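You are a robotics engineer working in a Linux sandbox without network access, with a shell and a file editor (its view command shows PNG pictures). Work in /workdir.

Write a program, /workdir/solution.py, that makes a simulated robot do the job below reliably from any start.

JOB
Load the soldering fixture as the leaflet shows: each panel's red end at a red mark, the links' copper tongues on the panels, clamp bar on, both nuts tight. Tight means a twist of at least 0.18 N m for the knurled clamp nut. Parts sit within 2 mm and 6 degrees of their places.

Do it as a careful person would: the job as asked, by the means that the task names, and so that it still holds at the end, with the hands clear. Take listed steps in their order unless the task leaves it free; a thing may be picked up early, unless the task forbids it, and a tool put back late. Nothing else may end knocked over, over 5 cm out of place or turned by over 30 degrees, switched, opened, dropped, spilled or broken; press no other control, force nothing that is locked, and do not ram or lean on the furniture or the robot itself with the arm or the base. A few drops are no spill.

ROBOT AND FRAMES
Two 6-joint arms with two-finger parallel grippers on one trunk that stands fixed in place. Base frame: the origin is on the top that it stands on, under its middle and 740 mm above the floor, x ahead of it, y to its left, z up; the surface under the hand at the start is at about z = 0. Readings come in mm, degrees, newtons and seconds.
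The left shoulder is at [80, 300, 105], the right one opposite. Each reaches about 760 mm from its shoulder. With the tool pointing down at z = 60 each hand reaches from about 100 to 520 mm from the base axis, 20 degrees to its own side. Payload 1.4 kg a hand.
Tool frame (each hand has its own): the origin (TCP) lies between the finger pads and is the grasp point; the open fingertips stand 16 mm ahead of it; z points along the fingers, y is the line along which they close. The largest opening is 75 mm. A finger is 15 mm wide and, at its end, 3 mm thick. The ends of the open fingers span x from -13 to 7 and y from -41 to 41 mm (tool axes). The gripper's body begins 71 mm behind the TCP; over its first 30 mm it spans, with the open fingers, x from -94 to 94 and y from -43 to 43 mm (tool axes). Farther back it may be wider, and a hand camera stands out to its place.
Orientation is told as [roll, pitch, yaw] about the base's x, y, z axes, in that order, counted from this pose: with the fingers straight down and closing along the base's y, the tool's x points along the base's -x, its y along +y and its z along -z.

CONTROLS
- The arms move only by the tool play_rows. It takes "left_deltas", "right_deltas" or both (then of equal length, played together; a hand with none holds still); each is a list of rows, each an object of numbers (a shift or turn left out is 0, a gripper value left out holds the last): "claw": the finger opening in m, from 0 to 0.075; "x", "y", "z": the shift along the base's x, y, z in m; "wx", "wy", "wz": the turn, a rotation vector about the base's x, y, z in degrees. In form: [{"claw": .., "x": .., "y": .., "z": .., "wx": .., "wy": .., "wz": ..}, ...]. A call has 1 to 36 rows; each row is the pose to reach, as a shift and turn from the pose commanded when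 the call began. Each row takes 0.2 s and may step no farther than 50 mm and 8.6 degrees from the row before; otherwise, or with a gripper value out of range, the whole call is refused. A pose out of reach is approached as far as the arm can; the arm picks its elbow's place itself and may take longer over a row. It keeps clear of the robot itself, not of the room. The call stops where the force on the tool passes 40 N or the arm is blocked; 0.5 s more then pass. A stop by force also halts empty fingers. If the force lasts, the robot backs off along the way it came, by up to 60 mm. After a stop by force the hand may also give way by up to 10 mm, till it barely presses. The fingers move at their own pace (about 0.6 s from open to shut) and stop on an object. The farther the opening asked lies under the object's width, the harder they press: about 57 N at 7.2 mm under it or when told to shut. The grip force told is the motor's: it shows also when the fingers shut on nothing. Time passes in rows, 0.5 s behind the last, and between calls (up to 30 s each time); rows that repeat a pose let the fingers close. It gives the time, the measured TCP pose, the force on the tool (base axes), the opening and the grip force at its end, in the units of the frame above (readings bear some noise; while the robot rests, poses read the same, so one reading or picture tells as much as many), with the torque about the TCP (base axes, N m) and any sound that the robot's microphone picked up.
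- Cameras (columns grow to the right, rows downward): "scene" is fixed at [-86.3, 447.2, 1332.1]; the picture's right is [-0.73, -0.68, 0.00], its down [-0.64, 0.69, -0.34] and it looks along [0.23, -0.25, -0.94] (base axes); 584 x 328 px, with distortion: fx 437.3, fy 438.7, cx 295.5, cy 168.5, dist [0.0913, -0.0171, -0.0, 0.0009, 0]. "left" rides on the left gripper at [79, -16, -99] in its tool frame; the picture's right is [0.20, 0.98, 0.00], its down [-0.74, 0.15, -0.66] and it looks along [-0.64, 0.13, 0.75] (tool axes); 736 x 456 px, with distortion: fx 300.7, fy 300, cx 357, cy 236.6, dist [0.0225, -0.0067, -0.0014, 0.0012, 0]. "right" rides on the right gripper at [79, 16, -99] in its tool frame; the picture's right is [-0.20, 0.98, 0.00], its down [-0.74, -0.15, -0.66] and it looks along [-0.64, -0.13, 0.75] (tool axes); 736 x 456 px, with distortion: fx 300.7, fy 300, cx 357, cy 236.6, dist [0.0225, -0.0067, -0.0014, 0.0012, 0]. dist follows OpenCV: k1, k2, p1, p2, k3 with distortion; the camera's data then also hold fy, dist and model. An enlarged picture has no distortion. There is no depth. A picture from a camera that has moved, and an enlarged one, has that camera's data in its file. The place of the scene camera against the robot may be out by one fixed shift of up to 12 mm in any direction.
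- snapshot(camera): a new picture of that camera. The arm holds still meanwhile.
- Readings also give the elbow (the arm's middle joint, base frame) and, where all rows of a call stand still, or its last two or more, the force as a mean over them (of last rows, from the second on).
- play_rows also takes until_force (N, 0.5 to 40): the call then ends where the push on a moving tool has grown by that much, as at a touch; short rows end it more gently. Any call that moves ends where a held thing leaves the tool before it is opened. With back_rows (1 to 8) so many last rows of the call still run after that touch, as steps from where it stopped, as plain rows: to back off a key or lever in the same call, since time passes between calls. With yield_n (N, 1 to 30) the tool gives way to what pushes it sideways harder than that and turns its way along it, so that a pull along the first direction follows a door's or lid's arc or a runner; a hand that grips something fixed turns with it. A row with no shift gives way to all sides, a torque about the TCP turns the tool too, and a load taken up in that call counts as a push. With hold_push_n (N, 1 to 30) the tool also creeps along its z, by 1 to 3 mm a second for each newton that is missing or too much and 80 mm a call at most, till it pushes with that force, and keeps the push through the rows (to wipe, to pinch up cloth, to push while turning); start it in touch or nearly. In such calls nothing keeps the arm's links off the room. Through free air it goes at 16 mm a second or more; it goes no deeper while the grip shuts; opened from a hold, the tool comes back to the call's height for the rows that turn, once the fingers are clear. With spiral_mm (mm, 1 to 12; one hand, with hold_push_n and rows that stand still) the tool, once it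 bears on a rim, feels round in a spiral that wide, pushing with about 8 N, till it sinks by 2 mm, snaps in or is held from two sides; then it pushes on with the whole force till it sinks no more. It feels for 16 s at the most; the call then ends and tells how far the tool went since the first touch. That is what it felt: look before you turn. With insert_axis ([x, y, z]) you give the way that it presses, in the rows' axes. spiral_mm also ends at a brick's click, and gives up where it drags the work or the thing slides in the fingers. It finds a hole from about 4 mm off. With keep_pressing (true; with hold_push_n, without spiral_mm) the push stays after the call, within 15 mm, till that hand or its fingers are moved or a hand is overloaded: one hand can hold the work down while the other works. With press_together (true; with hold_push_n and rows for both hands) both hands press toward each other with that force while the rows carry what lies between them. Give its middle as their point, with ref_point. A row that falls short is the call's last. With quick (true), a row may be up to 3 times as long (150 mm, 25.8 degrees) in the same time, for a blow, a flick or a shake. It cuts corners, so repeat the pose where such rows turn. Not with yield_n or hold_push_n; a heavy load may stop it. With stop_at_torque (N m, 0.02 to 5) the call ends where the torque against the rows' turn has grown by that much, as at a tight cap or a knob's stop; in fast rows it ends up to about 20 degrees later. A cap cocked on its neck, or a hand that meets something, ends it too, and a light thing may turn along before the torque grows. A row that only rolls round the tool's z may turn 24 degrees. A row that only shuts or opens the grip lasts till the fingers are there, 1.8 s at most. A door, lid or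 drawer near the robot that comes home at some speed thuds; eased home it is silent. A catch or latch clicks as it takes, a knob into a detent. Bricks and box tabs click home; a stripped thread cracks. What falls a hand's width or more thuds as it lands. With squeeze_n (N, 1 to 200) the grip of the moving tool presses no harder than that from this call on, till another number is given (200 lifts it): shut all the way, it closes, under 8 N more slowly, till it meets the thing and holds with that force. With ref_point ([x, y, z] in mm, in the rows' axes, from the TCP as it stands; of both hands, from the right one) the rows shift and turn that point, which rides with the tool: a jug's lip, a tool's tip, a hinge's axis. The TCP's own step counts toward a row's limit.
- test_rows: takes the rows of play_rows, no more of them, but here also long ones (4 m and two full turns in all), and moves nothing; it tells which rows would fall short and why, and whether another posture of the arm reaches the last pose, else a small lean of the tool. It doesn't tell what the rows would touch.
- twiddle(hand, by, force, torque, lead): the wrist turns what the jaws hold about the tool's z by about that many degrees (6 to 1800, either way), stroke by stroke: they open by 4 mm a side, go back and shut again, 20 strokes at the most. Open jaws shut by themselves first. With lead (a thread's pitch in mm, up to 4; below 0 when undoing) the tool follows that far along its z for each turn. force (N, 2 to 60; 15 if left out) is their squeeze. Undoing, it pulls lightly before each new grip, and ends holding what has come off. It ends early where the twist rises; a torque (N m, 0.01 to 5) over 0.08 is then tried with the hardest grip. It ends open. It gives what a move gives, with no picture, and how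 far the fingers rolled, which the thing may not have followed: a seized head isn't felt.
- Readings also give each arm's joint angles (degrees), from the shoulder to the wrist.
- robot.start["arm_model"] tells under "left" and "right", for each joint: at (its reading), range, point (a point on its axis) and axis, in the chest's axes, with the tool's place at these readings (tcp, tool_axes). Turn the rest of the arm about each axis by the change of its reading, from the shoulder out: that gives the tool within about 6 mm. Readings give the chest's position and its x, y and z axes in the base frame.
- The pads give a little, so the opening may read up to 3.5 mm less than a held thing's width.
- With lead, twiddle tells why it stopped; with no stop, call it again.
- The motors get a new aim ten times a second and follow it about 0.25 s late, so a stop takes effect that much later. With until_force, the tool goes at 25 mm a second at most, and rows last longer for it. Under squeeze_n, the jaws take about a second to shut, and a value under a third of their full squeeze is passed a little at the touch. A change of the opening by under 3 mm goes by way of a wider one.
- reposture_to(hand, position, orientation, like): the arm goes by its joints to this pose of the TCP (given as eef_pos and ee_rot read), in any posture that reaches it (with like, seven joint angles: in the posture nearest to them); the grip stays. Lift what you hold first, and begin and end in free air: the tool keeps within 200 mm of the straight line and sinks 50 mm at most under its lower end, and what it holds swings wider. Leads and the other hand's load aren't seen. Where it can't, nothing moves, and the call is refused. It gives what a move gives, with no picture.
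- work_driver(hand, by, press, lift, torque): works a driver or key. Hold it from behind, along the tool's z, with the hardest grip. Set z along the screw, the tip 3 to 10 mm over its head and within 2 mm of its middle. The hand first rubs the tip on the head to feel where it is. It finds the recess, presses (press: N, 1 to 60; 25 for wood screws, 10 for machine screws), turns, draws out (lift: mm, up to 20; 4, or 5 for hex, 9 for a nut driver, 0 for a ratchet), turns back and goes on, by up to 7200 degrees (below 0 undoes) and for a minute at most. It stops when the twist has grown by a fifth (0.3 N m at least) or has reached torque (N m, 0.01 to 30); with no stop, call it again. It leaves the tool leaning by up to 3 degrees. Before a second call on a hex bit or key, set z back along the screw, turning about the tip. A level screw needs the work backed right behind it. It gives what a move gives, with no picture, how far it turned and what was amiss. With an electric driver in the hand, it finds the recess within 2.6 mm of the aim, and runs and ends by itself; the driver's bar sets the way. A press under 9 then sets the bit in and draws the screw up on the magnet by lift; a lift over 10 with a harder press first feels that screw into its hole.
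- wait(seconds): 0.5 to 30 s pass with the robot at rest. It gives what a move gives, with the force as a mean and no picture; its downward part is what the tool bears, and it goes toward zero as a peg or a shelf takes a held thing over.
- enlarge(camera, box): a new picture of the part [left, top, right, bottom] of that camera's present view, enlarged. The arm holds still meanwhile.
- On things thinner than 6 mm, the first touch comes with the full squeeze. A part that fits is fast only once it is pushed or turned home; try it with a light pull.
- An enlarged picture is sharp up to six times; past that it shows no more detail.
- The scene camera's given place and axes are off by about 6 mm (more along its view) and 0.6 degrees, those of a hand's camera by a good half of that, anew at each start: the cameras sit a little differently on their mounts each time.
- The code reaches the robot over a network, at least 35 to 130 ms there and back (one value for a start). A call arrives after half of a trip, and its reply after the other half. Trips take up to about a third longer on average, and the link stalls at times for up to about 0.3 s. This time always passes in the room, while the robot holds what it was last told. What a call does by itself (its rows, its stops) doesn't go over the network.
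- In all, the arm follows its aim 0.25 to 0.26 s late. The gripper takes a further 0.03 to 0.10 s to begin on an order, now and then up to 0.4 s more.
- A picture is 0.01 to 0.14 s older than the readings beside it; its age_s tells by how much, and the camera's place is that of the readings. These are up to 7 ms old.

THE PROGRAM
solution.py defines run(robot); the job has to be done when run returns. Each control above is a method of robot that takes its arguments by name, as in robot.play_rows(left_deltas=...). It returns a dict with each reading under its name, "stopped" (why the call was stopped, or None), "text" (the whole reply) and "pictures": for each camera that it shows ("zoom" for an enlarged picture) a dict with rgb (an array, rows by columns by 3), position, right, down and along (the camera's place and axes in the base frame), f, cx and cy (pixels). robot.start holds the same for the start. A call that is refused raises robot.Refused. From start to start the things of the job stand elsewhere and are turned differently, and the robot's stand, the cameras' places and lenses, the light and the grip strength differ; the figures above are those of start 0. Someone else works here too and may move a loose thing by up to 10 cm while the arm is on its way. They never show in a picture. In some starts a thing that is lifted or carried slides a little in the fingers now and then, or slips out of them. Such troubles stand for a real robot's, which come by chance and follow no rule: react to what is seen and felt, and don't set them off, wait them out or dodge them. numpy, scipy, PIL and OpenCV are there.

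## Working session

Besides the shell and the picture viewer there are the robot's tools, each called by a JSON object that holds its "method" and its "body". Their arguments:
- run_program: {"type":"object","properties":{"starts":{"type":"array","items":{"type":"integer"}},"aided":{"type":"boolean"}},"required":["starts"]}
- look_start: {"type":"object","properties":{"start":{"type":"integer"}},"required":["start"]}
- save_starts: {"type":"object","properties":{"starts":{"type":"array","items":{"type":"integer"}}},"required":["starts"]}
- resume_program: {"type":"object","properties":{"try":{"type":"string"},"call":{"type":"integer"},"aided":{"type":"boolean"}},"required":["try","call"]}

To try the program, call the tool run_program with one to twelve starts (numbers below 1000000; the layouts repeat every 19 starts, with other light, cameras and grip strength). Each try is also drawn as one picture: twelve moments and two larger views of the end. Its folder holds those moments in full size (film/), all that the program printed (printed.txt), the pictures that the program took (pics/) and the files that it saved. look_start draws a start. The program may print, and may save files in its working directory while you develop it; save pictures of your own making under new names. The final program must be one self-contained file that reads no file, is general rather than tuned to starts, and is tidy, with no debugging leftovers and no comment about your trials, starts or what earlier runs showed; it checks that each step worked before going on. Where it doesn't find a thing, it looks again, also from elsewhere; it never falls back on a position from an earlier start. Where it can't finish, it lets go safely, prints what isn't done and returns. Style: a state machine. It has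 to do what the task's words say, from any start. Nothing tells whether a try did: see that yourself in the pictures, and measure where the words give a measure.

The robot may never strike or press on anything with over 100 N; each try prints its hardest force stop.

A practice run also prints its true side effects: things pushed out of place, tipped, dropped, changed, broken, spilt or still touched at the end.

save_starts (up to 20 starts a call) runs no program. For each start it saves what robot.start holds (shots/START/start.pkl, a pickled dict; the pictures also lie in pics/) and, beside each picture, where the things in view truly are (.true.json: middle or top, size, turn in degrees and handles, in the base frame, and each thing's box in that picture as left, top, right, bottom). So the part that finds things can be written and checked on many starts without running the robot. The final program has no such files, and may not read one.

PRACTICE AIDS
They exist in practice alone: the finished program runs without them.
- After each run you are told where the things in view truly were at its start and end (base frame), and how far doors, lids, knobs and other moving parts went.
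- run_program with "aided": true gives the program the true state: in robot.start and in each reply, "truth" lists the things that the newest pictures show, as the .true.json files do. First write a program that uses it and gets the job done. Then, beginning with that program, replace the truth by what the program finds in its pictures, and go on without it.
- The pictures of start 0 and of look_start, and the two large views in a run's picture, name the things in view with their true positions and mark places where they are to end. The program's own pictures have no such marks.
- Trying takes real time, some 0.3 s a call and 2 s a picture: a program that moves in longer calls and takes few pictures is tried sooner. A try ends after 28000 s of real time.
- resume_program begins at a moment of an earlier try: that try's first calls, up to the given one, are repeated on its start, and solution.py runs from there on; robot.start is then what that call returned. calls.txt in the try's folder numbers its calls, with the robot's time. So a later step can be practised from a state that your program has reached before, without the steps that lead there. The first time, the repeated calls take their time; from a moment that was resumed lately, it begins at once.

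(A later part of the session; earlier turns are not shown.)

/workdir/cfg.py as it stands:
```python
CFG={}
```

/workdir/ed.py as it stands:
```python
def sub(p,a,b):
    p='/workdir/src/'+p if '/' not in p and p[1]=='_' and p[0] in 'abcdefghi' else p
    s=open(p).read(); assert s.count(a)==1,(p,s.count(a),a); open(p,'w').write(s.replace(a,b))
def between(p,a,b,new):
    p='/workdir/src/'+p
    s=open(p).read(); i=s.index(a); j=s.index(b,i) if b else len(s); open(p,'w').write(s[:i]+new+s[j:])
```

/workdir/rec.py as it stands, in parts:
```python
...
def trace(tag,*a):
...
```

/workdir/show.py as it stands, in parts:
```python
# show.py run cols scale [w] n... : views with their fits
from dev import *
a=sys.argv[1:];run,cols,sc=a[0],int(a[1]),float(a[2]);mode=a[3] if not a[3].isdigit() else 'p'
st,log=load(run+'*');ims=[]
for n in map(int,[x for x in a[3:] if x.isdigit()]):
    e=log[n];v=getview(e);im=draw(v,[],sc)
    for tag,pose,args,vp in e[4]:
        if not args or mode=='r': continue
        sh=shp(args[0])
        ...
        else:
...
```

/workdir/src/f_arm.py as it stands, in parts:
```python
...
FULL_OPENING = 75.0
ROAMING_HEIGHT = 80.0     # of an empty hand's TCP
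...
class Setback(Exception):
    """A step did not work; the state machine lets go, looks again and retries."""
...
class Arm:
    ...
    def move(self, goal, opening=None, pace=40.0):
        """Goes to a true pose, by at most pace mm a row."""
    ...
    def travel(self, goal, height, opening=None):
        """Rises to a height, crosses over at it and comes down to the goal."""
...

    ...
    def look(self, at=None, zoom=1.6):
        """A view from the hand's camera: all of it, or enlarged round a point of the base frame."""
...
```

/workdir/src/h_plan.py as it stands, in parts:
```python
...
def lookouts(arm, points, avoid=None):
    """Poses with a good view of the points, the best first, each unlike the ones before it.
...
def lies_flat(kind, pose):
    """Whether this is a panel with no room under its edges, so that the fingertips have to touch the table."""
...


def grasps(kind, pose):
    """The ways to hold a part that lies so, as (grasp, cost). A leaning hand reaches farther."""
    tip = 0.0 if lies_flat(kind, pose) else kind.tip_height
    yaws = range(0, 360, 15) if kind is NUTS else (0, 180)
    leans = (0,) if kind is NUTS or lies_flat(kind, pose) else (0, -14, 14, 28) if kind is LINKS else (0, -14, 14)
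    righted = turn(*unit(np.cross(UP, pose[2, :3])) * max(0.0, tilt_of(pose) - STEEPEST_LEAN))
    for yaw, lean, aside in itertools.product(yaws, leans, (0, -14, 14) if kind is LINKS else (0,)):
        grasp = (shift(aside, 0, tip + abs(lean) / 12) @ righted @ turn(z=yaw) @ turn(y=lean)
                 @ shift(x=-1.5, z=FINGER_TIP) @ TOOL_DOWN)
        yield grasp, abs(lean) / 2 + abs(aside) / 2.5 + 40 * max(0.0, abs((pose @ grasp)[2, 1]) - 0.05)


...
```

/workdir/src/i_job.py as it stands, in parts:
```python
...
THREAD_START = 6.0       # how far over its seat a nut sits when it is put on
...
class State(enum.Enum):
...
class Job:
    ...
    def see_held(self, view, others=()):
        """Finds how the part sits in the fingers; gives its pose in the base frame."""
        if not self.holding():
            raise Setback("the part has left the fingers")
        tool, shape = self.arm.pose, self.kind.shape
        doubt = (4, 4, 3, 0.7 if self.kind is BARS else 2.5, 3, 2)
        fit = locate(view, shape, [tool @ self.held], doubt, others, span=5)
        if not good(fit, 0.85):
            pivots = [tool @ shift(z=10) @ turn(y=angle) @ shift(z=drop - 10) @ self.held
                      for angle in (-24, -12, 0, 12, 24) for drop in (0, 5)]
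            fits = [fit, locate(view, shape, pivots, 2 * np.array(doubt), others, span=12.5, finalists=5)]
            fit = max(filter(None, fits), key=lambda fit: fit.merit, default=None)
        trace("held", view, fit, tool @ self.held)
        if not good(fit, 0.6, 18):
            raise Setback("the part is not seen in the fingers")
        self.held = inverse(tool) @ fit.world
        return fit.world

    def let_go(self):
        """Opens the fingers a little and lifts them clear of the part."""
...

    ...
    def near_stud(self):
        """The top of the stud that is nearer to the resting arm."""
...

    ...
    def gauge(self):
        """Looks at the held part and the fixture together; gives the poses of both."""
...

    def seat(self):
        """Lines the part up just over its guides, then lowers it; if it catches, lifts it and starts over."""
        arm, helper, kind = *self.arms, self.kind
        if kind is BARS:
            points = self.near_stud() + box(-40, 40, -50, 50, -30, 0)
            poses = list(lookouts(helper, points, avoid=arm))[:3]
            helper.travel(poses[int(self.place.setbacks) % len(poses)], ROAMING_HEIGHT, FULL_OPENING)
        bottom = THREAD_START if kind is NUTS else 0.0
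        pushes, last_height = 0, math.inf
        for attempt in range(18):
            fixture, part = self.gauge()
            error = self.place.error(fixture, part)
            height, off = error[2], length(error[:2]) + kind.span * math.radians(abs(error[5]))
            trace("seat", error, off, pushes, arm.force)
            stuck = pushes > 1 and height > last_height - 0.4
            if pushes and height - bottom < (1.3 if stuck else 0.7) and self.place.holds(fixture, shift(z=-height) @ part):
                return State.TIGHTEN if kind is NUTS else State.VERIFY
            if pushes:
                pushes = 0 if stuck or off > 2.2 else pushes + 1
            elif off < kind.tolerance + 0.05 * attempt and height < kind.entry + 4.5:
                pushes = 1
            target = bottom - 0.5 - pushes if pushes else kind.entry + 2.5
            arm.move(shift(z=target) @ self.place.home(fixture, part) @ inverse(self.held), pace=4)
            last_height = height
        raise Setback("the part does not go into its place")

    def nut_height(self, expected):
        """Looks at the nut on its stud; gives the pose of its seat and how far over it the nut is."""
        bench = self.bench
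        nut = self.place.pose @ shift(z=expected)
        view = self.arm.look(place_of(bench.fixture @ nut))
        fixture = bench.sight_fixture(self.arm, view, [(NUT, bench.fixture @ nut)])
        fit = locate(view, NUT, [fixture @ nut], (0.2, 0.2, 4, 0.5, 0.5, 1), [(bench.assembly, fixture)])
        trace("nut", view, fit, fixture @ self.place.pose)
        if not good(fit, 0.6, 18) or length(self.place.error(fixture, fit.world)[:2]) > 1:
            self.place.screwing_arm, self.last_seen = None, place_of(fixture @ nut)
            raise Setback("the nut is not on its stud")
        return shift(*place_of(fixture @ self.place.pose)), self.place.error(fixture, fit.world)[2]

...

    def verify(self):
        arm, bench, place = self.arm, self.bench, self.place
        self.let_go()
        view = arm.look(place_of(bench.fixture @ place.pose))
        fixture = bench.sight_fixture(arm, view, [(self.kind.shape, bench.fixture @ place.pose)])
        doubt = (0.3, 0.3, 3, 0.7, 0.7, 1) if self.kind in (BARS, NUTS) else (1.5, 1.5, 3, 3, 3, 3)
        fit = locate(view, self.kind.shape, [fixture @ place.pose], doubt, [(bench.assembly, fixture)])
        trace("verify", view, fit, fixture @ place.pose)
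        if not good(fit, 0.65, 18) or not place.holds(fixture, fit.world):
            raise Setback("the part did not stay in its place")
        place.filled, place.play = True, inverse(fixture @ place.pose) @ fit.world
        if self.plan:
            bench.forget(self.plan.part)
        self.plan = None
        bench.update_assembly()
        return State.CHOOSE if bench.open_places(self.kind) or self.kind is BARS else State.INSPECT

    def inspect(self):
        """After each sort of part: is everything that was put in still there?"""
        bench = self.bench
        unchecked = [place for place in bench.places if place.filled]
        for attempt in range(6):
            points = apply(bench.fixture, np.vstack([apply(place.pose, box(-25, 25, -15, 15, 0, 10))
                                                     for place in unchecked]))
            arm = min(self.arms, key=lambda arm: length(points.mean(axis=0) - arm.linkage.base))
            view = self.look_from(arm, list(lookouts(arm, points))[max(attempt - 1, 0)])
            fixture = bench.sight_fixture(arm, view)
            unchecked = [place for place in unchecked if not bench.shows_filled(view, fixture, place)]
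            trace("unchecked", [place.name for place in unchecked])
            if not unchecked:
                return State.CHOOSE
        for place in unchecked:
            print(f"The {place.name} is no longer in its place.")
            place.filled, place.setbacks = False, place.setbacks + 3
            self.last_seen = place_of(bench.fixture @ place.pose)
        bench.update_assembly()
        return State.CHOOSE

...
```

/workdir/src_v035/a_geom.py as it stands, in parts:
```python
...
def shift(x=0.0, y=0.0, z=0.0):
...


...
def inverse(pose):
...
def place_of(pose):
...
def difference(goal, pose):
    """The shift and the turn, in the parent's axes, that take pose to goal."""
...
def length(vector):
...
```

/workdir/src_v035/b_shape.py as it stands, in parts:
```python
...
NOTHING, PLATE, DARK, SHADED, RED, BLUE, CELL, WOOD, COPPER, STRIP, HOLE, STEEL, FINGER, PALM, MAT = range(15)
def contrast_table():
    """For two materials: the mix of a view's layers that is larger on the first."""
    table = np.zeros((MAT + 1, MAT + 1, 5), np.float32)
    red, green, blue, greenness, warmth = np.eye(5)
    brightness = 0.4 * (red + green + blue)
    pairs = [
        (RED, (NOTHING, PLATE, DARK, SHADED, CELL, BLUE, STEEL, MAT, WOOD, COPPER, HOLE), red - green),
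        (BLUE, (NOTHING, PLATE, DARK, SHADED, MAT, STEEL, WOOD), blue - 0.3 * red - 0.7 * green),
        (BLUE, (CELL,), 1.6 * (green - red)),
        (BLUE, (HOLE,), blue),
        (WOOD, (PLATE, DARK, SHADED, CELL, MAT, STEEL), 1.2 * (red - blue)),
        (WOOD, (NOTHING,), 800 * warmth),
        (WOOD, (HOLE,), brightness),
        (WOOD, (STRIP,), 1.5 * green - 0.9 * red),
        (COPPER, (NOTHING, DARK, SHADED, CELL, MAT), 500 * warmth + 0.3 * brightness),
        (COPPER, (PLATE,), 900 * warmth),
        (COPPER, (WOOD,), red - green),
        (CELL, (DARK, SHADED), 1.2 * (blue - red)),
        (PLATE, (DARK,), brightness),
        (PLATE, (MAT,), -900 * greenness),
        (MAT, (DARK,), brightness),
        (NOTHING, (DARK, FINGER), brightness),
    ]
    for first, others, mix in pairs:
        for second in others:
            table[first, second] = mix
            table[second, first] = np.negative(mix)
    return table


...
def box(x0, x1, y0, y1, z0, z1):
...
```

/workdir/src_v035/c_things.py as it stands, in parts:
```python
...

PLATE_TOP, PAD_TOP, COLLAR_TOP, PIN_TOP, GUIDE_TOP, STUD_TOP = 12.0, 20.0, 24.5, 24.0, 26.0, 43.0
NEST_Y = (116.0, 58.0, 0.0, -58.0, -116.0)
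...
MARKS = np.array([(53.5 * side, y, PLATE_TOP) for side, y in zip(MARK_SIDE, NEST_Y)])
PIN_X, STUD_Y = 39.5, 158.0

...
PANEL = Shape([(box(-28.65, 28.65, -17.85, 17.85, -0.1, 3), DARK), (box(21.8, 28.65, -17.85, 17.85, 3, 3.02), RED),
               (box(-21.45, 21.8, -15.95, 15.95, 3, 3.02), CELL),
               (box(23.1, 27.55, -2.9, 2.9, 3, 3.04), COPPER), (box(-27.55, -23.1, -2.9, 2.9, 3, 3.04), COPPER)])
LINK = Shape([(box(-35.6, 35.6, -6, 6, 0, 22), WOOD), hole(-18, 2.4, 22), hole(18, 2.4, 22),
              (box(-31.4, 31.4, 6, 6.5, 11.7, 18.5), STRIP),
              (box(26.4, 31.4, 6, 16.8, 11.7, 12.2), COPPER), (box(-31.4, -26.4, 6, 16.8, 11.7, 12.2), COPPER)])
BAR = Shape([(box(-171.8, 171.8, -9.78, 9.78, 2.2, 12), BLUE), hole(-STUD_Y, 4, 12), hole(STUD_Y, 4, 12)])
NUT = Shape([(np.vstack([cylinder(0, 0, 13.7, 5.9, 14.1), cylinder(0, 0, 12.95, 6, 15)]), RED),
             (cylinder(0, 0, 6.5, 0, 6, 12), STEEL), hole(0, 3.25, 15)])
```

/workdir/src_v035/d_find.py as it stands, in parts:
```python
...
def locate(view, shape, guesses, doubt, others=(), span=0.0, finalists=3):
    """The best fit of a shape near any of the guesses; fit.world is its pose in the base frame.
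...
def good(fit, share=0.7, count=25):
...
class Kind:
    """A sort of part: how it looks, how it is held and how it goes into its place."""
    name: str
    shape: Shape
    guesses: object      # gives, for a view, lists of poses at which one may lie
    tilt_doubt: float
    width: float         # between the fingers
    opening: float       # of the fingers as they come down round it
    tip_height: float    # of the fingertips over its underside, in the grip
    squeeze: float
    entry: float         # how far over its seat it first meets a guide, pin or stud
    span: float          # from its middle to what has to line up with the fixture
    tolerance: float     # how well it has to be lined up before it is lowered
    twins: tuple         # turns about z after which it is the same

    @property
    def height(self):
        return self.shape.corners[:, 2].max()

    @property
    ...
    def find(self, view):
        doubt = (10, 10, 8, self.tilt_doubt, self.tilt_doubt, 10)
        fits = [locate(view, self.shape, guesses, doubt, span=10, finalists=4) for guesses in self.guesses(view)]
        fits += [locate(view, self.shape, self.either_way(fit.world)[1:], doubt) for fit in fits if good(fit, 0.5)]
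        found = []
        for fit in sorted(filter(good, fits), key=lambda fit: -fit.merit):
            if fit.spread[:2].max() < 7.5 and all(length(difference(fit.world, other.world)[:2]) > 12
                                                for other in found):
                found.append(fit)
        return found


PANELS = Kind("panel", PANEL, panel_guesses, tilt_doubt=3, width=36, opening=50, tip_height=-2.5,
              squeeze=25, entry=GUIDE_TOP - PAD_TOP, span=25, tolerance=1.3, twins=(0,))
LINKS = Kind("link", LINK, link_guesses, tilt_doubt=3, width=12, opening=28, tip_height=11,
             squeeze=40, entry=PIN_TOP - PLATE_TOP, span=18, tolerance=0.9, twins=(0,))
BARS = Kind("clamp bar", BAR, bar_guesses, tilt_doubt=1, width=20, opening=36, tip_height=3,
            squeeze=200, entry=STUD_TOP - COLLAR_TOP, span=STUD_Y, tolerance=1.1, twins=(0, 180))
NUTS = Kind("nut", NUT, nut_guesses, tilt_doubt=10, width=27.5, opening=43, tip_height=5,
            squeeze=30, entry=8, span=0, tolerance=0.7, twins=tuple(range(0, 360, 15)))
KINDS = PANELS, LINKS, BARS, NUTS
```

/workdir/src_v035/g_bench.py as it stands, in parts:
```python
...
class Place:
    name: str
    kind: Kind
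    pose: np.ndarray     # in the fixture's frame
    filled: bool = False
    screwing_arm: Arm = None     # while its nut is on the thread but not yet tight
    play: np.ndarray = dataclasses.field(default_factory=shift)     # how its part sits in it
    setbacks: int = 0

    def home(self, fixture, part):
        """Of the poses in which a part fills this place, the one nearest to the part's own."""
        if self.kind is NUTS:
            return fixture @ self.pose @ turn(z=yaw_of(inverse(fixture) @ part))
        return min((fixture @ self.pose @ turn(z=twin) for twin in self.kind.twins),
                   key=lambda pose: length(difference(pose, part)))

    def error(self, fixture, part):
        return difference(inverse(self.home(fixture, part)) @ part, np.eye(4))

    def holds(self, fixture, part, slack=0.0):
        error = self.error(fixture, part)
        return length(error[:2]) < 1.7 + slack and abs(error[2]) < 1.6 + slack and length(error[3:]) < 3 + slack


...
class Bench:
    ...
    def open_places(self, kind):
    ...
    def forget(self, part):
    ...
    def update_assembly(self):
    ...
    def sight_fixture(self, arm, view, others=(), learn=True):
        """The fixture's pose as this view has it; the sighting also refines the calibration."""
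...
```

```bash
cd /workdir && python3 - <<'E'
from ed import *
sub('b_shape.py','''        (WOOD, (PLATE, DARK, SHADED, CELL, MAT, STEEL), 1.2 * (red - blue)),
''','''        (WOOD, (PLATE, STEEL), 3 * (green - blue)),
        (WOOD, (DARK, SHADED, CELL), 2.2 * (green - blue)),
        (WOOD, (MAT,), 1.2 * (red - blue)),
''')
E
python3 show.py 038_start20 1 1 202; cp view/m.png view/a.png; python3 show.py 038_start22 2 1 342 349; cp view/m.png view/b.png; python3 show.py 038_start19 1 1 651; python3 -c "
import cv2,numpy as np
a,b,c=[cv2.imread('view/%s.png'%k) for k in 'abm']
H=450;W=730
cv2.imwrite('view/m.png',np.vstack([np.hstack([a[:H,:W],c[:H,:W]]),b[:H,:2*W]]))"
```

```text
(no output)
```

View /workdir/view/m.png

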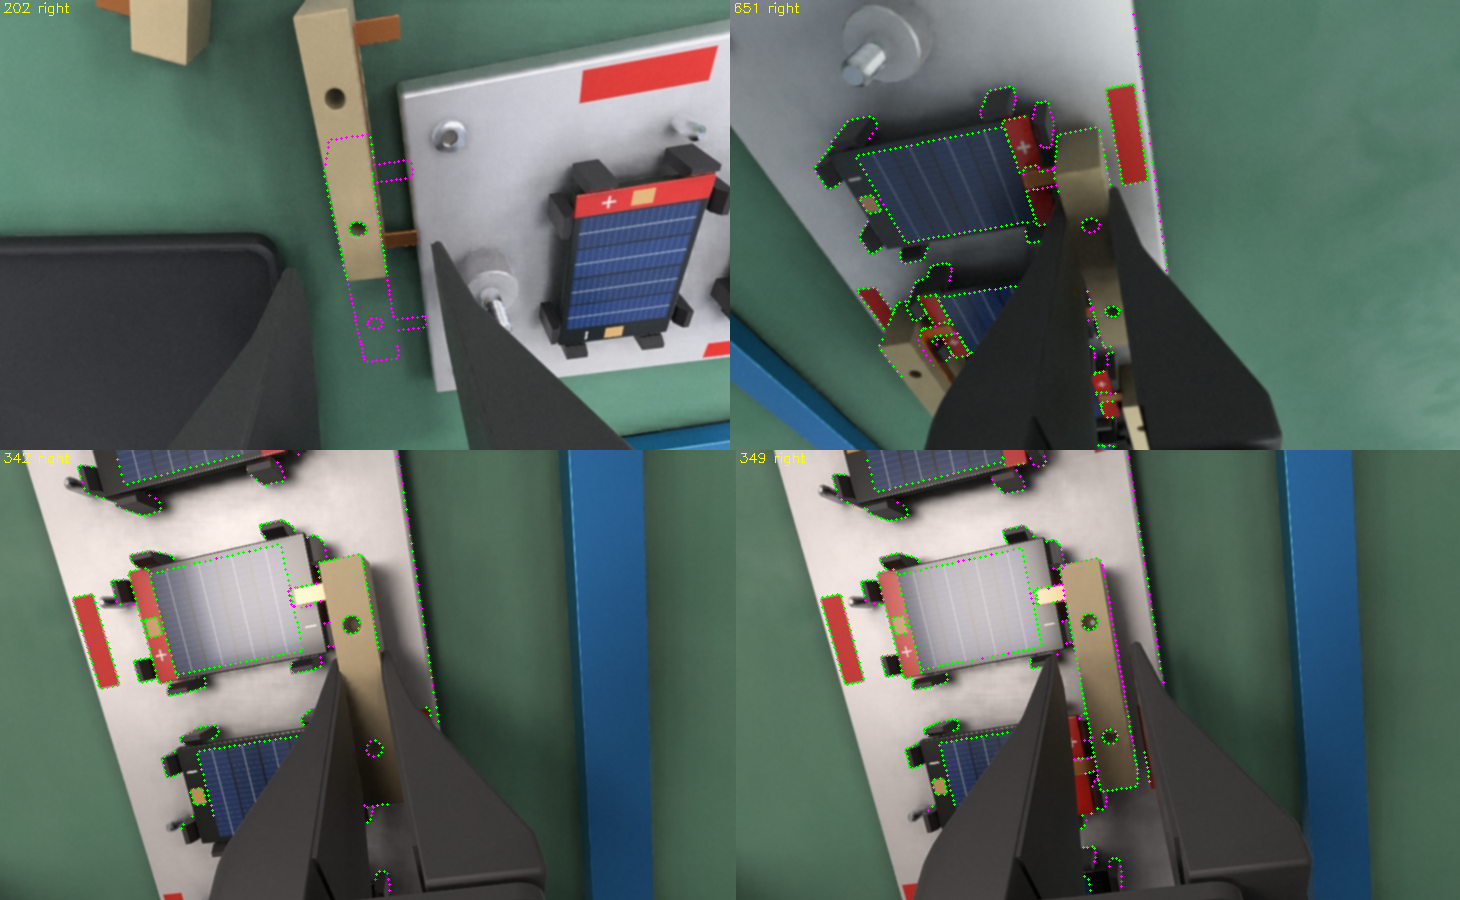

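```bash
cd /workdir && python3 - <<'E'
from ed import *
between('i_job.py','''    def seat(self):''','''    def nut_height(''','''    def aim_part(self, fixture, part, height):
        """Moves the held part to this height over its place."""
        self.arm.move(shift(z=height) @ self.place.home(fixture, part) @ inverse(self.held), pace=4)

    def lower(self, fixture, part):
        """Lowers a lined-up part, feeling for the way in; tells whether it went home, else lifts it again."""
        kind, place = self.kind, self.place
        bottom = THREAD_START if kind is NUTS else 0.0
        aim = height = place.error(fixture, part)[2]
        for _ in range(6):
            deeper = min(aim - 2, bottom - 1.5 if height < kind.entry - 3.5 else max(kind.entry - 7, bottom - 1.5))
            self.aim_part(fixture, part, height + deeper - aim)
            aim, (fixture, part) = deeper, self.gauge()
            height = place.error(fixture, part)[2]
            trace("push", place.error(fixture, part), aim, self.arm.force)
            if height - bottom < (kind.drop if height - aim > 4.5 else 0.8):
                if place.holds(fixture, shift(z=-height) @ part):
                    return True
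            if height - aim > 9 or place.offset(fixture, part) > 3:
                break
        self.aim_part(fixture, part, height + kind.entry + 4 - aim)
        return False

    def seat(self):
        """Lines the part up just over its guides, then lowers it; if it catches, starts over."""
        arm, helper, kind = *self.arms, self.kind
        if kind is BARS:
            points = self.near_stud() + box(-40, 40, -50, 50, -30, 0)
            poses = list(lookouts(helper, points, avoid=arm))[:3]
            helper.travel(poses[int(self.place.setbacks) % len(poses)], ROAMING_HEIGHT, FULL_OPENING)
        for attempt in range(14):
            fixture, part = self.gauge()
            height, offset = self.place.error(fixture, part)[2], self.place.offset(fixture, part)
            trace("seat", self.place.error(fixture, part), offset, arm.force)
            if offset > kind.tolerance + 0.06 * attempt or height > kind.entry + 4.5:
                self.aim_part(fixture, part, kind.entry + 2.5)
            elif self.lower(fixture, part):
                return State.TIGHTEN if kind is NUTS else State.VERIFY
        raise Setback("the part does not go into its place")

''')
sub('g_bench.py','''    def holds(self''','''    def offset(self, fixture, part):
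        """How far a part's ends or holes are to the side of where they belong."""
        error = self.error(fixture, part)
        return length(error[:2]) + self.kind.span * math.radians(abs(error[5]))

    def holds(self''')
sub('i_job.py','doubt = (4, 4, 3, 0.7 if self.kind is BARS else 2.5, 3, 2)','doubt = (3, 3, 3, 2.5, 2.5, 2) if self.kind is NUTS else (4, 0.6, 2.5, 0.8, 3, 0.7)')
sub('d_find.py','''    span: float ''','''    drop: float          # how far it may be left to slide down by itself, if the hand gets no lower
    span: float ''')
sub('d_find.py','entry=GUIDE_TOP - PAD_TOP, span','entry=GUIDE_TOP - PAD_TOP, drop=2, span')
sub('d_find.py','entry=PIN_TOP - PLATE_TOP, span','entry=GUIDE_TOP - PLATE_TOP, drop=5, span')
sub('d_find.py','entry=STUD_TOP - COLLAR_TOP, span','entry=STUD_TOP - COLLAR_TOP, drop=4, span')
sub('d_find.py','entry=8, span','entry=8, drop=1.3, span')
sub('c_things.py','PLATE_TOP, PAD_TOP, COLLAR_TOP, PIN_TOP, GUIDE_TOP, STUD_TOP = 12.0, 20.0, 24.5, 24.0, 26.0, 43.0','PLATE_TOP, PAD_TOP, COLLAR_TOP, GUIDE_TOP, STUD_TOP = 12.0, 20.0, 24.5, 26.0, 43.0')
sub('c_things.py','39.5, 158.0','39.7, 158.0')
sub('d_find.py','''            if fit.spread[:2].max() < 7.5 and all(length(difference(fit.world, other.world)[:2]) > 12
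                                                for other in found):
''','''            distinct = all(length(difference(fit.world, other.world)[:2]) > 12 for other in found)
            if distinct and fit.merit > 15 and fit.spread[:2].max() < 7.5:
''')
sub('h_plan.py','''    leans = (0,) if kind is NUTS or lies_flat(kind, pose) else (0, -14, 14, 28) if kind is LINKS else (0, -14, 14)
''','''    leans = (0,) if lies_flat(kind, pose) else kind.leans
''')
sub('d_find.py','''    squeeze: float
''','''    leans: tuple         # at which the hand may hold it
    squeeze: float
''')
between('d_find.py','PANELS = Kind(','KINDS =','''PANELS = Kind("panel", PANEL, panel_guesses, tilt_doubt=3,
              width=36, opening=50, tip_height=-2.5, leans=(0, -14, 14, -23, 23), squeeze=25,
              entry=GUIDE_TOP - PAD_TOP, drop=2, span=25, tolerance=1.3, twins=(0,))
LINKS = Kind("link", LINK, link_guesses, tilt_doubt=3,
             width=12, opening=28, tip_height=11, leans=(0, -14, 14, 28), squeeze=40,
             entry=GUIDE_TOP - PLATE_TOP, drop=5, span=18, tolerance=0.9, twins=(0,))
BARS = Kind("clamp bar", BAR, bar_guesses, tilt_doubt=1,
            width=20, opening=36, tip_height=3, leans=(0, -14, 14), squeeze=200,
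            entry=STUD_TOP - COLLAR_TOP, drop=4, span=STUD_Y, tolerance=1.1, twins=(0, 180))
NUTS = Kind("nut", NUT, nut_guesses, tilt_doubt=10,
            width=27.5, opening=43, tip_height=5, leans=(0,), squeeze=30,
            entry=8, drop=1.3, span=0, tolerance=0.7, twins=tuple(range(0, 360, 15)))
''')
between('i_job.py','''    def verify(self):''','''    def inspect(''','''    def verify(self):
        """Lets go and looks at the part from close by; where that view is unclear, an inspection decides."""
        arm, bench, place = self.arm, self.bench, self.place
        self.let_go()
        view = arm.look(place_of(bench.fixture @ place.pose))
        fixture = bench.sight_fixture(arm, view, [(self.kind.shape, bench.fixture @ place.pose)])
        doubt = (1.5, 1.5, 3, 3, 3, 3) if self.kind is PANELS else (0.4, 0.4, 3, 0.7, 1, 1)
        fit = locate(view, self.kind.shape, [fixture @ place.pose], doubt, [(bench.assembly, fixture)])
        trace("verify", view, fit, fixture @ place.pose)
        certain = good(fit, 0.65, 18) and place.holds(fixture, fit.world)
        place.screwing_arm = None
        if good(fit, 0.9) and not certain:
            raise Setback("the part did not stay in its place")
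        place.filled, place.play = True, inverse(fixture @ place.pose) @ fit.world if certain else shift()
        if self.plan:
            bench.forget(self.plan.part)
        self.plan = None
        bench.update_assembly()
        return State.CHOOSE if certain and (bench.open_places(self.kind) or self.kind is BARS) else State.INSPECT

''')
E
cat ed.py; grep -c . runs/038_start2[02]/trace.txt; awk '$1>=600' runs/038_start22/trace.txt | grep "turned\| nut v\|verify\|seat " | cut -c1-130 | head -60
```

```text
def sub(p,a,b):
    p='/workdir/src/'+p if '/' not in p and p[1]=='_' and p[0] in 'abcdefghi' else p
    s=open(p).read(); assert s.count(a)==1,(p,s.count(a),a); open(p,'w').write(s.replace(a,b))
def between(p,a,b,new):
    p='/workdir/src/'+p
    s=open(p).read(); i=s.index(a); j=s.index(b,i) if b else len(s); open(p,'w').write(s[:i]+new+s[j:])
runs/038_start20/trace.txt:726
runs/038_start22/trace.txt:724
602 seat [ 1.2 0.2 0.3 0.1 -0.2 0.3] 1.89 2 [1.4 2. 4.4]
605 verify v604 (261.7 -191.1 23.2 y90.3 t0.4) sh1.00 n111 m110 d[-0. 0.2 0.3 -0. -0.1 0.2]
609   seen nut v608 (364.2 -435.9 5.6 y-0.6 t0.8) sh1.00 n54 m54
609   seen nut v608 (360.4 -526.7 5.4 y-0.5 t2.8) sh1.00 n54 m54
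618 seat [ 2.4 -1.8 19.4 -0.5 -0.2 -0. ] 2.95 0 [ 0.5 -0.4 0.6]
620 seat [-0.9 0. 11.1 -0.3 -0. -0. ] 0.88 0 [-1.4 -1.5 -0.6]
622 seat [-1.4 0.6 11.2 -0.1 0.3 0. ] 1.53 0 [0.9 1.1 0.1]
624 seat [-1. 0.8 11.1 -0. 0.3 -0. ] 1.27 0 [-1.5 -1. -0.6]
626 seat [ 0.8 1.5 9.8 0.1 -0. 0. ] 1.68 0 [0.9 0.7 0.9]
628 seat [-0.6 0.3 8.8 0. 0.1 0. ] 0.70 0 [1. 1.7 0.1]
630 seat [-0.5 -0.2 6.5 0.2 0.1 -0. ] 0.56 1 [2.9 5.2 2. ]
631 turned 12 [ -1. 1.5 19.6 0.1 -0.3 -50.6] [3.4 3.5 1.9] 0.09 26.20
633 nut v632 (263.7 -32.7 40.6 y-0.3 t0.4) sh0.96 n51 m45 d[-0.2 -0.1 5.5 0. -0.3 0. ]
637 turned 14 [ -1.2 0.3 25.3 -0.7 0.4 -23.1] [2.3 1.7 1.9] 0.10 26.90
639 nut v638 (263.1 -32.6 40.4 y-0.3 t0.3) sh0.96 n54 m49 d[-0.1 -0.1 5.1 0.1 -0.2 -0. ]
643 turned 14 [ -0.3 -0.3 24.7 -0.5 0.2 -22.8] [3.4 4. 1. ] 0.04 26.20
647 turned 14 [ -1.3 0.6 25.1 -0.4 0.4 -23.5] [ 4.1 3.5 -0.3] 0.12 26.90
651 turned 14 [ -1.3 0.5 26.1 0.1 0.2 -23.9] [0.1 0.2 0.7] 0.11 26.60
653 nut v652 (263.0 -32.2 39.2 y-0.2 t0.3) sh0.98 n55 m52 d[-0.1 -0.1 3.8 0.1 -0.2 -0. ]
656 turned 14 [ -2.5 1.1 23.4 -0.3 -0.6 -23.5] [2.9 1.2 0.5] 0.07 26.90
660 turned 14 [ 0.6 -0.3 23.5 -0.1 0.7 -23.2] [ 0.5 -0.4 3.7] 0.08 26.60
664 turned 14 [ -1. 0.4 23.3 -0.3 -0.3 -23.5] [1.4 1.1 0.2] 0.05 26.60
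668 turned 14 [ -1.4 0.4 22.9 -0.2 0.1 -23.7] [-2. -2.9 -1.2] 0.04 26.60
670 nut v669 (262.8 -32.3 37.6 y-0.2 t0.4) sh0.98 n54 m51 d[-0.1 -0.1 2. 0.1 -0.2 -0. ]
673 turned 14 [ 0.8 -0.3 22.6 -0.5 -0.1 -23.7] [3.1 2.7 2. ] 0.09 26.60
677 turned 14 [ -0.9 0.6 22.4 0.3 -0.1 -23.4] [2.2 0.6 0.1] 0.05 26.90
681 turned 14 [ -0.7 0.6 22.3 0.2 0.2 -23.4] [3.4 0.9 1.5] 0.07 26.20
683 nut v682 (262.7 -32.0 35.8 y-0.1 t0.4) sh0.98 n55 m52 d[-0.1 -0.1 0.6 0.1 -0.2 0. ]
686 turned 11 [-1.2 -0. 20.1 -0.1 0.5 12.6] [2. 0.3 0.7] 0.09 26.90
687 turned 2 [-0.6 -0.3 20.1 -0.2 0.3 4.5] [1.2 2.1 0.5] 0.08 26.90
688 turned 2 [-0.8 -0.1 20. -0.2 0.2 -3.2] [ 1.6 0.4 -0.2] 0.04 26.90
689 turned 2 [ -0.9 0. 20. -0.3 0.1 -11.5] [1.7 1.8 0.8] 0.09 26.90
691 nut v690 (262.6 -32.3 35.1 y-0.2 t0.4) sh1.00 n54 m54 d[-0. 0. -0.1 -0. -0.1 -0. ]
694 turned 0 [ -0.2 -0.2 20.6 0.1 -0.6 144.2] [-0.4 -1.4 0.4] 0.01 26.60
695 turned 2 [ -0.3 -0.2 20.5 -0. -0.7 137.5] [ 0.3 -1. 0.7] 0.07 26.60
696 turned 2 [ -0.1 -0.2 20.6 -0.3 -0.8 129.3] [1.1 0.7 0.7] 0.09 26.60
697 turned 2 [ -0.2 -0.6 20.6 -0.5 -0.7 121.5] [-1. -0.6 -0.7] 0.05 26.60
698 turned 2 [ 0.1 -1.1 20.2 -0.8 -0.4 113. ] [-3.8 -4.3 -0.4] -0.01 26.60
699 turned 2 [ -0.3 0.1 20.7 -0.8 -0.6 105.1] [3.7 4.1 1.8] 0.05 26.60
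700 turned 2 [-0.4 -0.3 20.6 -0.8 -0.7 97.4] [-2.1 -6.2 0.7] 0.11 26.60
701 turned 2 [ 0. -0.7 20.5 -0.9 -0.4 89.3] [ 0.4 -1.9 0. ] 0.10 26.60
702 turned 2 [-0.1 -0.2 20.5 -0.8 -0.7 81.7] [-1.7 -2.8 -0.4] 0.08 26.60
703 turned 2 [ 0. -0.9 20.5 -0.8 -0.4 73.8] [-1. -3.3 0.2] 0.08 26.60
704 turned 2 [-0.1 -0.1 20.6 -0.7 -0.6 65.7] [3. 3.1 1.3] 0.13 26.60
705 turned 2 [ 0.6 -0.8 20.4 -0.7 -0.5 58.1] [-2.3 -2.8 -1.2] 0.10 26.60
706 turned 2 [ 0.6 -0.2 20.5 -0.6 -0.6 50.2] [4.1 3.5 1.9] 0.29 26.60
707 turned 2 [ 0.3 -1.1 20.3 -0.9 -0.2 42.8] [-1.5 -3.4 -0.1] 0.23 26.60
708 turned 2 [ 0.5 -1. 20.4 -0.8 -0.3 35.4] [1.4 0.3 0.7] 0.29 26.60
710 nut v709 (263.0 -33.0 35.1 y-0.1 t0.1) sh1.00 n55 m55 d[-0. -0. -0.2 0.1 -0. -0. ]
712 turned 0 [ -0.5 0.6 22.2 0.1 0.3 143. ] [0.3 0.5 0.3] -0.02 26.90
713 turned 2 [ -1.1 0.9 22. 0.1 -0.2 136.4] [-0.6 -3.5 -0.4] 0.16 26.20
714 turned 2 [ -1.1 1.4 22.1 0.1 0.2 129.8] [-1.2 -1.5 0. ] 0.29 26.20
715 turned 2 [ -1.2 1.7 21.9 -0.1 0.2 122.4] [-0.9 -2.8 -0.1] 0.41 26.60
717 nut v716 (263.2 -33.0 34.7 y-0.2 t0.4) sh0.98 n54 m52 d[-0.1 -0.1 -0.2 0.1 -0.1 -0. ]
719 turned 0 [ 1.1 -0.8 20.2 0.2 0.6 142.9] [ 0.3 -1.1 0.4] -0.04 26.90
720 turned 2 [ -0. -0.5 20. 0.4 0.7 136.8] [-3. -5.3 -0.2] 0.33 26.90
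724 verify v723 (262.1 -32.9 35.8 y-0.0 t0.3) sh0.98 n50 m47 d[-0.1 -0.2 0.2 0.2 -0.1 -0. ]
727   seen nut v726 (359.3 -526.0 5.4 y0.6 t0.7) sh1.00 n54 m54
737 seat [-0.6 -0.2 17.4 -0.6 -0.2 0. ] 0.64 0 [ 2.1 -0.5 1.2]
739 seat [-0.6 0.6 12.8 -0.6 -0.2 -0. ] 0.87 0 [0.6 0.2 1.2]
```

```bash
cd /workdir && python3 - <<'E'
from ed import *
sub('i_job.py','''        place.screwing_arm = None
        if good(fit, 0.9)''','''        if good(fit, 0.9)''')
sub('g_bench.py',"# while its nut is on the thread but not yet tight","# once its nut is on the thread")
E
./build.sh cfg.py rec.py
```

```text
1957 solution.py
```

{"method": "run_program", "body": {"starts": [40,23,25,26]}}

```text
start 40: the program ran to its end; ended at 876 s after 889 calls; force stops 0; side effects: none; picture: runs/039_start40/film.png
truly, at the start (base frame, mm): red-tipped solar panel middle [136.0, 186.0, 17.0], turned -103.0 degrees; red-tipped solar panel middle [115.0, 97.0, 17.0], turned 77.0 degrees; red-tipped solar panel middle [198.0, 172.0, 17.0], turned 77.0 degrees; red-tipped solar panel middle [177.0, 82.0, 17.0], turned -103.0 degrees; red-tipped solar panel middle [250.0, 113.0, 17.0], turned -103.0 degrees; tab link middle [178.0, -498.0, 15.0], turned -141.0 degrees; tab link middle [140.0, -581.0, 15.0], turned -112.0 degrees; tab link middle [269.0, -498.0, 15.0], turned -117.0 degrees; tab link middle [213.0, -587.0, 15.0], turned 82.0 degrees; clamp bar middle [359.0, -120.0, 6.0], turned -88.0 degrees; knurled clamp nut middle [455.0, -442.0, 8.0], turned -168.0 degrees; knurled clamp nut middle [260.0, -652.0, 12.0], turned -76.0 degrees; leaflet middle [559.0, -170.0, 133.0], turned -82.0 degrees; panel rest middle [188.0, 127.0, 8.0], turned -103.0 degrees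; black parts tray middle [213.0, -554.0, 5.0], turned -112.0 degrees
truly, at the end (base frame, mm): red-tipped solar panel middle [262.0, -132.0, 22.0], turned 180.0 degrees; red-tipped solar panel middle [262.0, -306.0, 22.0], turned 0.0 degrees; red-tipped solar panel middle [262.0, -190.0, 22.0], turned 0.0 degrees; red-tipped solar panel middle [262.0, -248.0, 22.0], turned 180.0 degrees; red-tipped solar panel middle [262.0, -74.0, 22.0], turned 0.0 degrees; tab link middle [227.0, -161.0, 23.0], turned 90.0 degrees; tab link middle [228.0, -277.0, 23.0], turned 90.0 degrees; tab link middle [296.0, -103.0, 23.0], turned -90.0 degrees; tab link middle [297.0, -219.0, 23.0], turned -90.0 degrees; clamp bar middle [262.0, -191.0, 29.0], turned -90.0 degrees; knurled clamp nut middle [262.0, -32.0, 43.0], turned 126.0 degrees; knurled clamp nut middle [262.0, -348.0, 43.0], turned -88.0 degrees; black parts tray middle [213.0, -554.0, 5.0], turned -112.0 degrees; panel rest middle [188.0, 127.0, 8.0], turned -103.0 degrees; leaflet middle [559.0, -170.0, 133.0], turned -82.0 degrees
Setback with the panel 2: the part does not go into its place.
The fixture is loaded and both nuts are tight.
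real s 1931 cpu 119 calls 889

start 23: the program ran to its end; ended at 670 s after 544 calls; force stops 1, the hardest at 41 N; side effects: none; picture: runs/039_start23/film.png
truly, at the start (base frame, mm): red-tipped solar panel middle [304.0, 369.0, 17.0], turned -106.0 degrees; red-tipped solar panel middle [279.0, 281.0, 17.0], turned 74.0 degrees; red-tipped solar panel middle [366.0, 352.0, 17.0], turned 74.0 degrees; red-tipped solar panel middle [340.0, 263.0, 17.0], turned -106.0 degrees; red-tipped solar panel middle [414.0, 290.0, 17.0], turned -106.0 degrees; tab link middle [215.0, -342.0, 15.0], turned 67.0 degrees; tab link middle [172.0, -453.0, 11.0], turned 54.0 degrees; tab link middle [265.0, -289.0, 15.0], turned -79.0 degrees; tab link middle [293.0, -437.0, 15.0], turned -173.0 degrees; clamp bar middle [438.0, -122.0, 6.0], turned 93.0 degrees; knurled clamp nut middle [347.0, -311.0, 12.0], turned 155.0 degrees; knurled clamp nut middle [397.0, -397.0, 10.0], turned 118.0 degrees; panel rest middle [353.0, 308.0, 8.0], turned -106.0 degrees; black parts tray middle [277.0, -341.0, 5.0], turned -79.0 degrees; leaflet middle [586.0, -20.0, 133.0], turned -91.0 degrees
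truly, at the end (base frame, mm): red-tipped solar panel middle [262.0, -48.0, 22.0], turned -180.0 degrees; red-tipped solar panel middle [262.0, 68.0, 22.0], turned -180.0 degrees; red-tipped solar panel middle [262.0, -106.0, 22.0], turned 0.0 degrees; red-tipped solar panel middle [262.0, 126.0, 22.0], turned 0.0 degrees; red-tipped solar panel middle [262.0, 10.0, 22.0], turned 0.0 degrees; tab link middle [228.0, 39.0, 23.0], turned 90.0 degrees; tab link middle [296.0, 97.0, 23.0], turned -90.0 degrees; tab link middle [296.0, -19.0, 23.0], turned -90.0 degrees; tab link middle [347.0, -483.0, 19.0], turned -163.0 degrees; clamp bar middle [438.0, -122.0, 6.0], turned 93.0 degrees; knurled clamp nut middle [374.0, -348.0, 12.0], turned 161.0 degrees; knurled clamp nut middle [422.0, -396.0, 10.0], turned 144.0 degrees; black parts tray middle [309.0, -385.0, 5.0], turned -73.0 degrees; panel rest middle [353.0, 308.0, 8.0], turned -106.0 degrees
Setback with the link between panels 3 and 4: the part is not where it was.
Setback with the link between panels 2 and 3: the right arm was stopped in row 2 (right hand): the force on the tool passed its limit at 41 N (the readings are from after the stop); the commanded pose is now the measured one.
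Setback with the link between panels 4 and 5: the fingers did not close on the link.
A link was not found.
Setback with the link between panels 4 and 5: the part is not where it was.
Setback with the link between panels 4 and 5: the part is not where it was.
Setback with the link between panels 4 and 5: the part is not where it was.
Setback with the link between panels 4 and 5: the part is not where it was.
Setback with the link between panels 4 and 5: the part is not where it was.
Setback with the link between panels 4 and 5: the part is not where it was.
Not done: link between panels 4 and 5, clamp bar, nut beside panel 1, nut beside panel 5.
real s 1346 cpu 61 calls 544

start 25: the program ran to its end; ended at 558 s after 729 calls; force stops 3, the hardest at 40 N; side effects: none; picture: runs/039_start25/film.png
truly, at the start (base frame, mm): red-tipped solar panel middle [81.0, 550.0, 17.0], turned -52.0 degrees; red-tipped solar panel middle [137.0, 477.0, 17.0], turned 128.0 degrees; red-tipped solar panel middle [131.0, 589.0, 17.0], turned 128.0 degrees; red-tipped solar panel middle [187.0, 516.0, 17.0], turned -52.0 degrees; red-tipped solar panel middle [210.0, 591.0, 17.0], turned -52.0 degrees; tab link middle [183.0, -114.0, 15.0], turned 90.0 degrees; tab link middle [169.0, -206.0, 15.0], turned -85.0 degrees; tab link middle [214.0, 9.0, 11.0], turned 7.0 degrees; tab link middle [224.0, -202.0, 15.0], turned -85.0 degrees; clamp bar middle [352.0, 237.0, 6.0], turned -95.0 degrees; knurled clamp nut middle [283.0, -131.0, 12.0], turned -49.0 degrees; knurled clamp nut middle [380.0, -141.0, 8.0], turned 17.0 degrees; leaflet middle [559.0, 92.0, 133.0], turned -85.0 degrees; black parts tray middle [222.0, -149.0, 5.0], turned -85.0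 degrees; panel rest middle [159.0, 552.0, 8.0], turned -52.0 degrees
truly, at the end (base frame, mm): red-tipped solar panel middle [262.0, 152.0, 22.0], turned 180.0 degrees; red-tipped solar panel middle [262.0, 210.0, 22.0], turned 0.0 degrees; red-tipped solar panel middle [262.0, 326.0, 22.0], turned 0.0 degrees; red-tipped solar panel middle [262.0, 94.0, 22.0], turned 0.0 degrees; red-tipped solar panel middle [262.0, 268.0, 22.0], turned 180.0 degrees; tab link middle [227.0, 123.0, 23.0], turned 90.0 degrees; tab link middle [296.0, 297.0, 23.0], turned -90.0 degrees; tab link middle [227.0, 239.0, 23.0], turned 90.0 degrees; tab link middle [296.0, 181.0, 23.0], turned -90.0 degrees; clamp bar middle [332.0, 243.0, 6.0], turned -90.0 degrees; knurled clamp nut middle [307.0, -113.0, 12.0], turned -52.0 degrees; knurled clamp nut middle [380.0, -141.0, 8.0], turned 17.0 degrees; panel rest middle [159.0, 552.0, 8.0], turned -52.0 degrees; black parts tray middle [246.0, -127.0, 5.0], turned -89.0 degrees
Setback with the link between panels 1 and 2: the part is not where it was.
Setback with the link between panels 3 and 4: the part is not where it was.
Setback with the clamp bar: the fingers did not close on the part.
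Setback with the clamp bar: the fingers did not close on the part.
Setback with the clamp bar: the fingers did not close on the part.
Setback with the clamp bar: the left arm was stopped in row 1 (left hand): the force on the tool passed its limit at 40 N (the readings are from after the stop); the commanded pose is now the measured one.
Setback with the clamp bar: the fingers did not close on the part.
Setback with the clamp bar: the left arm was stopped in row 1 (left hand): the force on the tool passed its limit at 40 N (the readings are from after the stop); the commanded pose is now the measured one.
Setback with the clamp bar: the fingers did not close on the part.
Setback with the clamp bar: the left arm was stopped in row 1 (left hand): the force on the tool passed its limit at 40 N (the readings are from after the stop); the commanded pose is now the measured one.
Setback with the clamp bar: the fingers did not close on the part.
Setback with the clamp bar: the fingers did not close on the part.
Setback with the clamp bar: the fingers did not close on the part.
Not done: clamp bar, nut beside panel 1, nut beside panel 5.
real s 1140 cpu 60 calls 729

start 26: the program ran to its end; ended at 610 s after 567 calls; force stops 0; side effects: none; picture: runs/039_start26/film.png
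truly, at the start (base frame, mm): red-tipped solar panel middle [187.0, 237.0, 17.0], turned -78.0 degrees; red-tipped solar panel middle [206.0, 147.0, 17.0], turned 102.0 degrees; red-tipped solar panel middle [250.0, 250.0, 17.0], turned 102.0 degrees; red-tipped solar panel middle [269.0, 160.0, 17.0], turned -78.0 degrees; red-tipped solar panel middle [322.0, 218.0, 17.0], turned -78.0 degrees; tab link middle [228.0, -411.0, 15.0], turned -65.0 degrees; tab link middle [153.0, -540.0, 11.0], turned -34.0 degrees; tab link middle [293.0, -316.0, 15.0], turned 137.0 degrees; tab link middle [290.0, -454.0, 15.0], turned -88.0 degrees; clamp bar middle [368.0, -95.0, 6.0], turned -89.0 degrees; knurled clamp nut middle [451.0, -470.0, 8.0], turned 179.0 degrees; knurled clamp nut middle [334.0, -471.0, 12.0], turned -103.0 degrees; black parts tray middle [291.0, -401.0, 5.0], turned -88.0 degrees; panel rest middle [259.0, 205.0, 8.0], turned -78.0 degrees
truly, at the end (base frame, mm): red-tipped solar panel middle [262.0, -148.0, 22.0], turned -180.0 degrees; red-tipped solar panel middle [262.0, -206.0, 22.0], turned 0.0 degrees; red-tipped solar panel middle [262.0, -32.0, 22.0], turned -180.0 degrees; red-tipped solar panel middle [262.0, 26.0, 22.0], turned 0.0 degrees; red-tipped solar panel middle [262.0, -90.0, 22.0], turned 0.0 degrees; tab link middle [227.0, -177.0, 23.0], turned 90.0 degrees; tab link middle [228.0, -61.0, 23.0], turned 90.0 degrees; tab link middle [296.0, -3.0, 23.0], turned -90.0 degrees; tab link middle [296.0, -119.0, 23.0], turned -90.0 degrees; clamp bar middle [262.0, -89.0, 29.0], turned -90.0 degrees; knurled clamp nut middle [451.0, -470.0, 8.0], turned 179.0 degrees; knurled clamp nut middle [334.0, -471.0, 12.0], turned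 -103.0 degrees; black parts tray middle [291.0, -401.0, 5.0], turned -88.0 degrees; panel rest middle [259.0, 205.0, 8.0], turned -78.0 degrees
Setback with the clamp bar: the bar's end is not seen.
Setback with the clamp bar: the bar's end is not seen.
Setback with the clamp bar: the part did not stay in its place.
Setback with the clamp bar: the part is not where it was.
Setback with the clamp bar: the part is not where it was.
Setback with the clamp bar: the part is not where it was.
Setback with the clamp bar: the part is not where it was.
Setback with the clamp bar: the part is not where it was.
Setback with the clamp bar: the part is not where it was.
Setback with the clamp bar: the part is not where it was.
Not done: clamp bar, nut beside panel 1, nut beside panel 5.
real s 1346 cpu 140 calls 567
```

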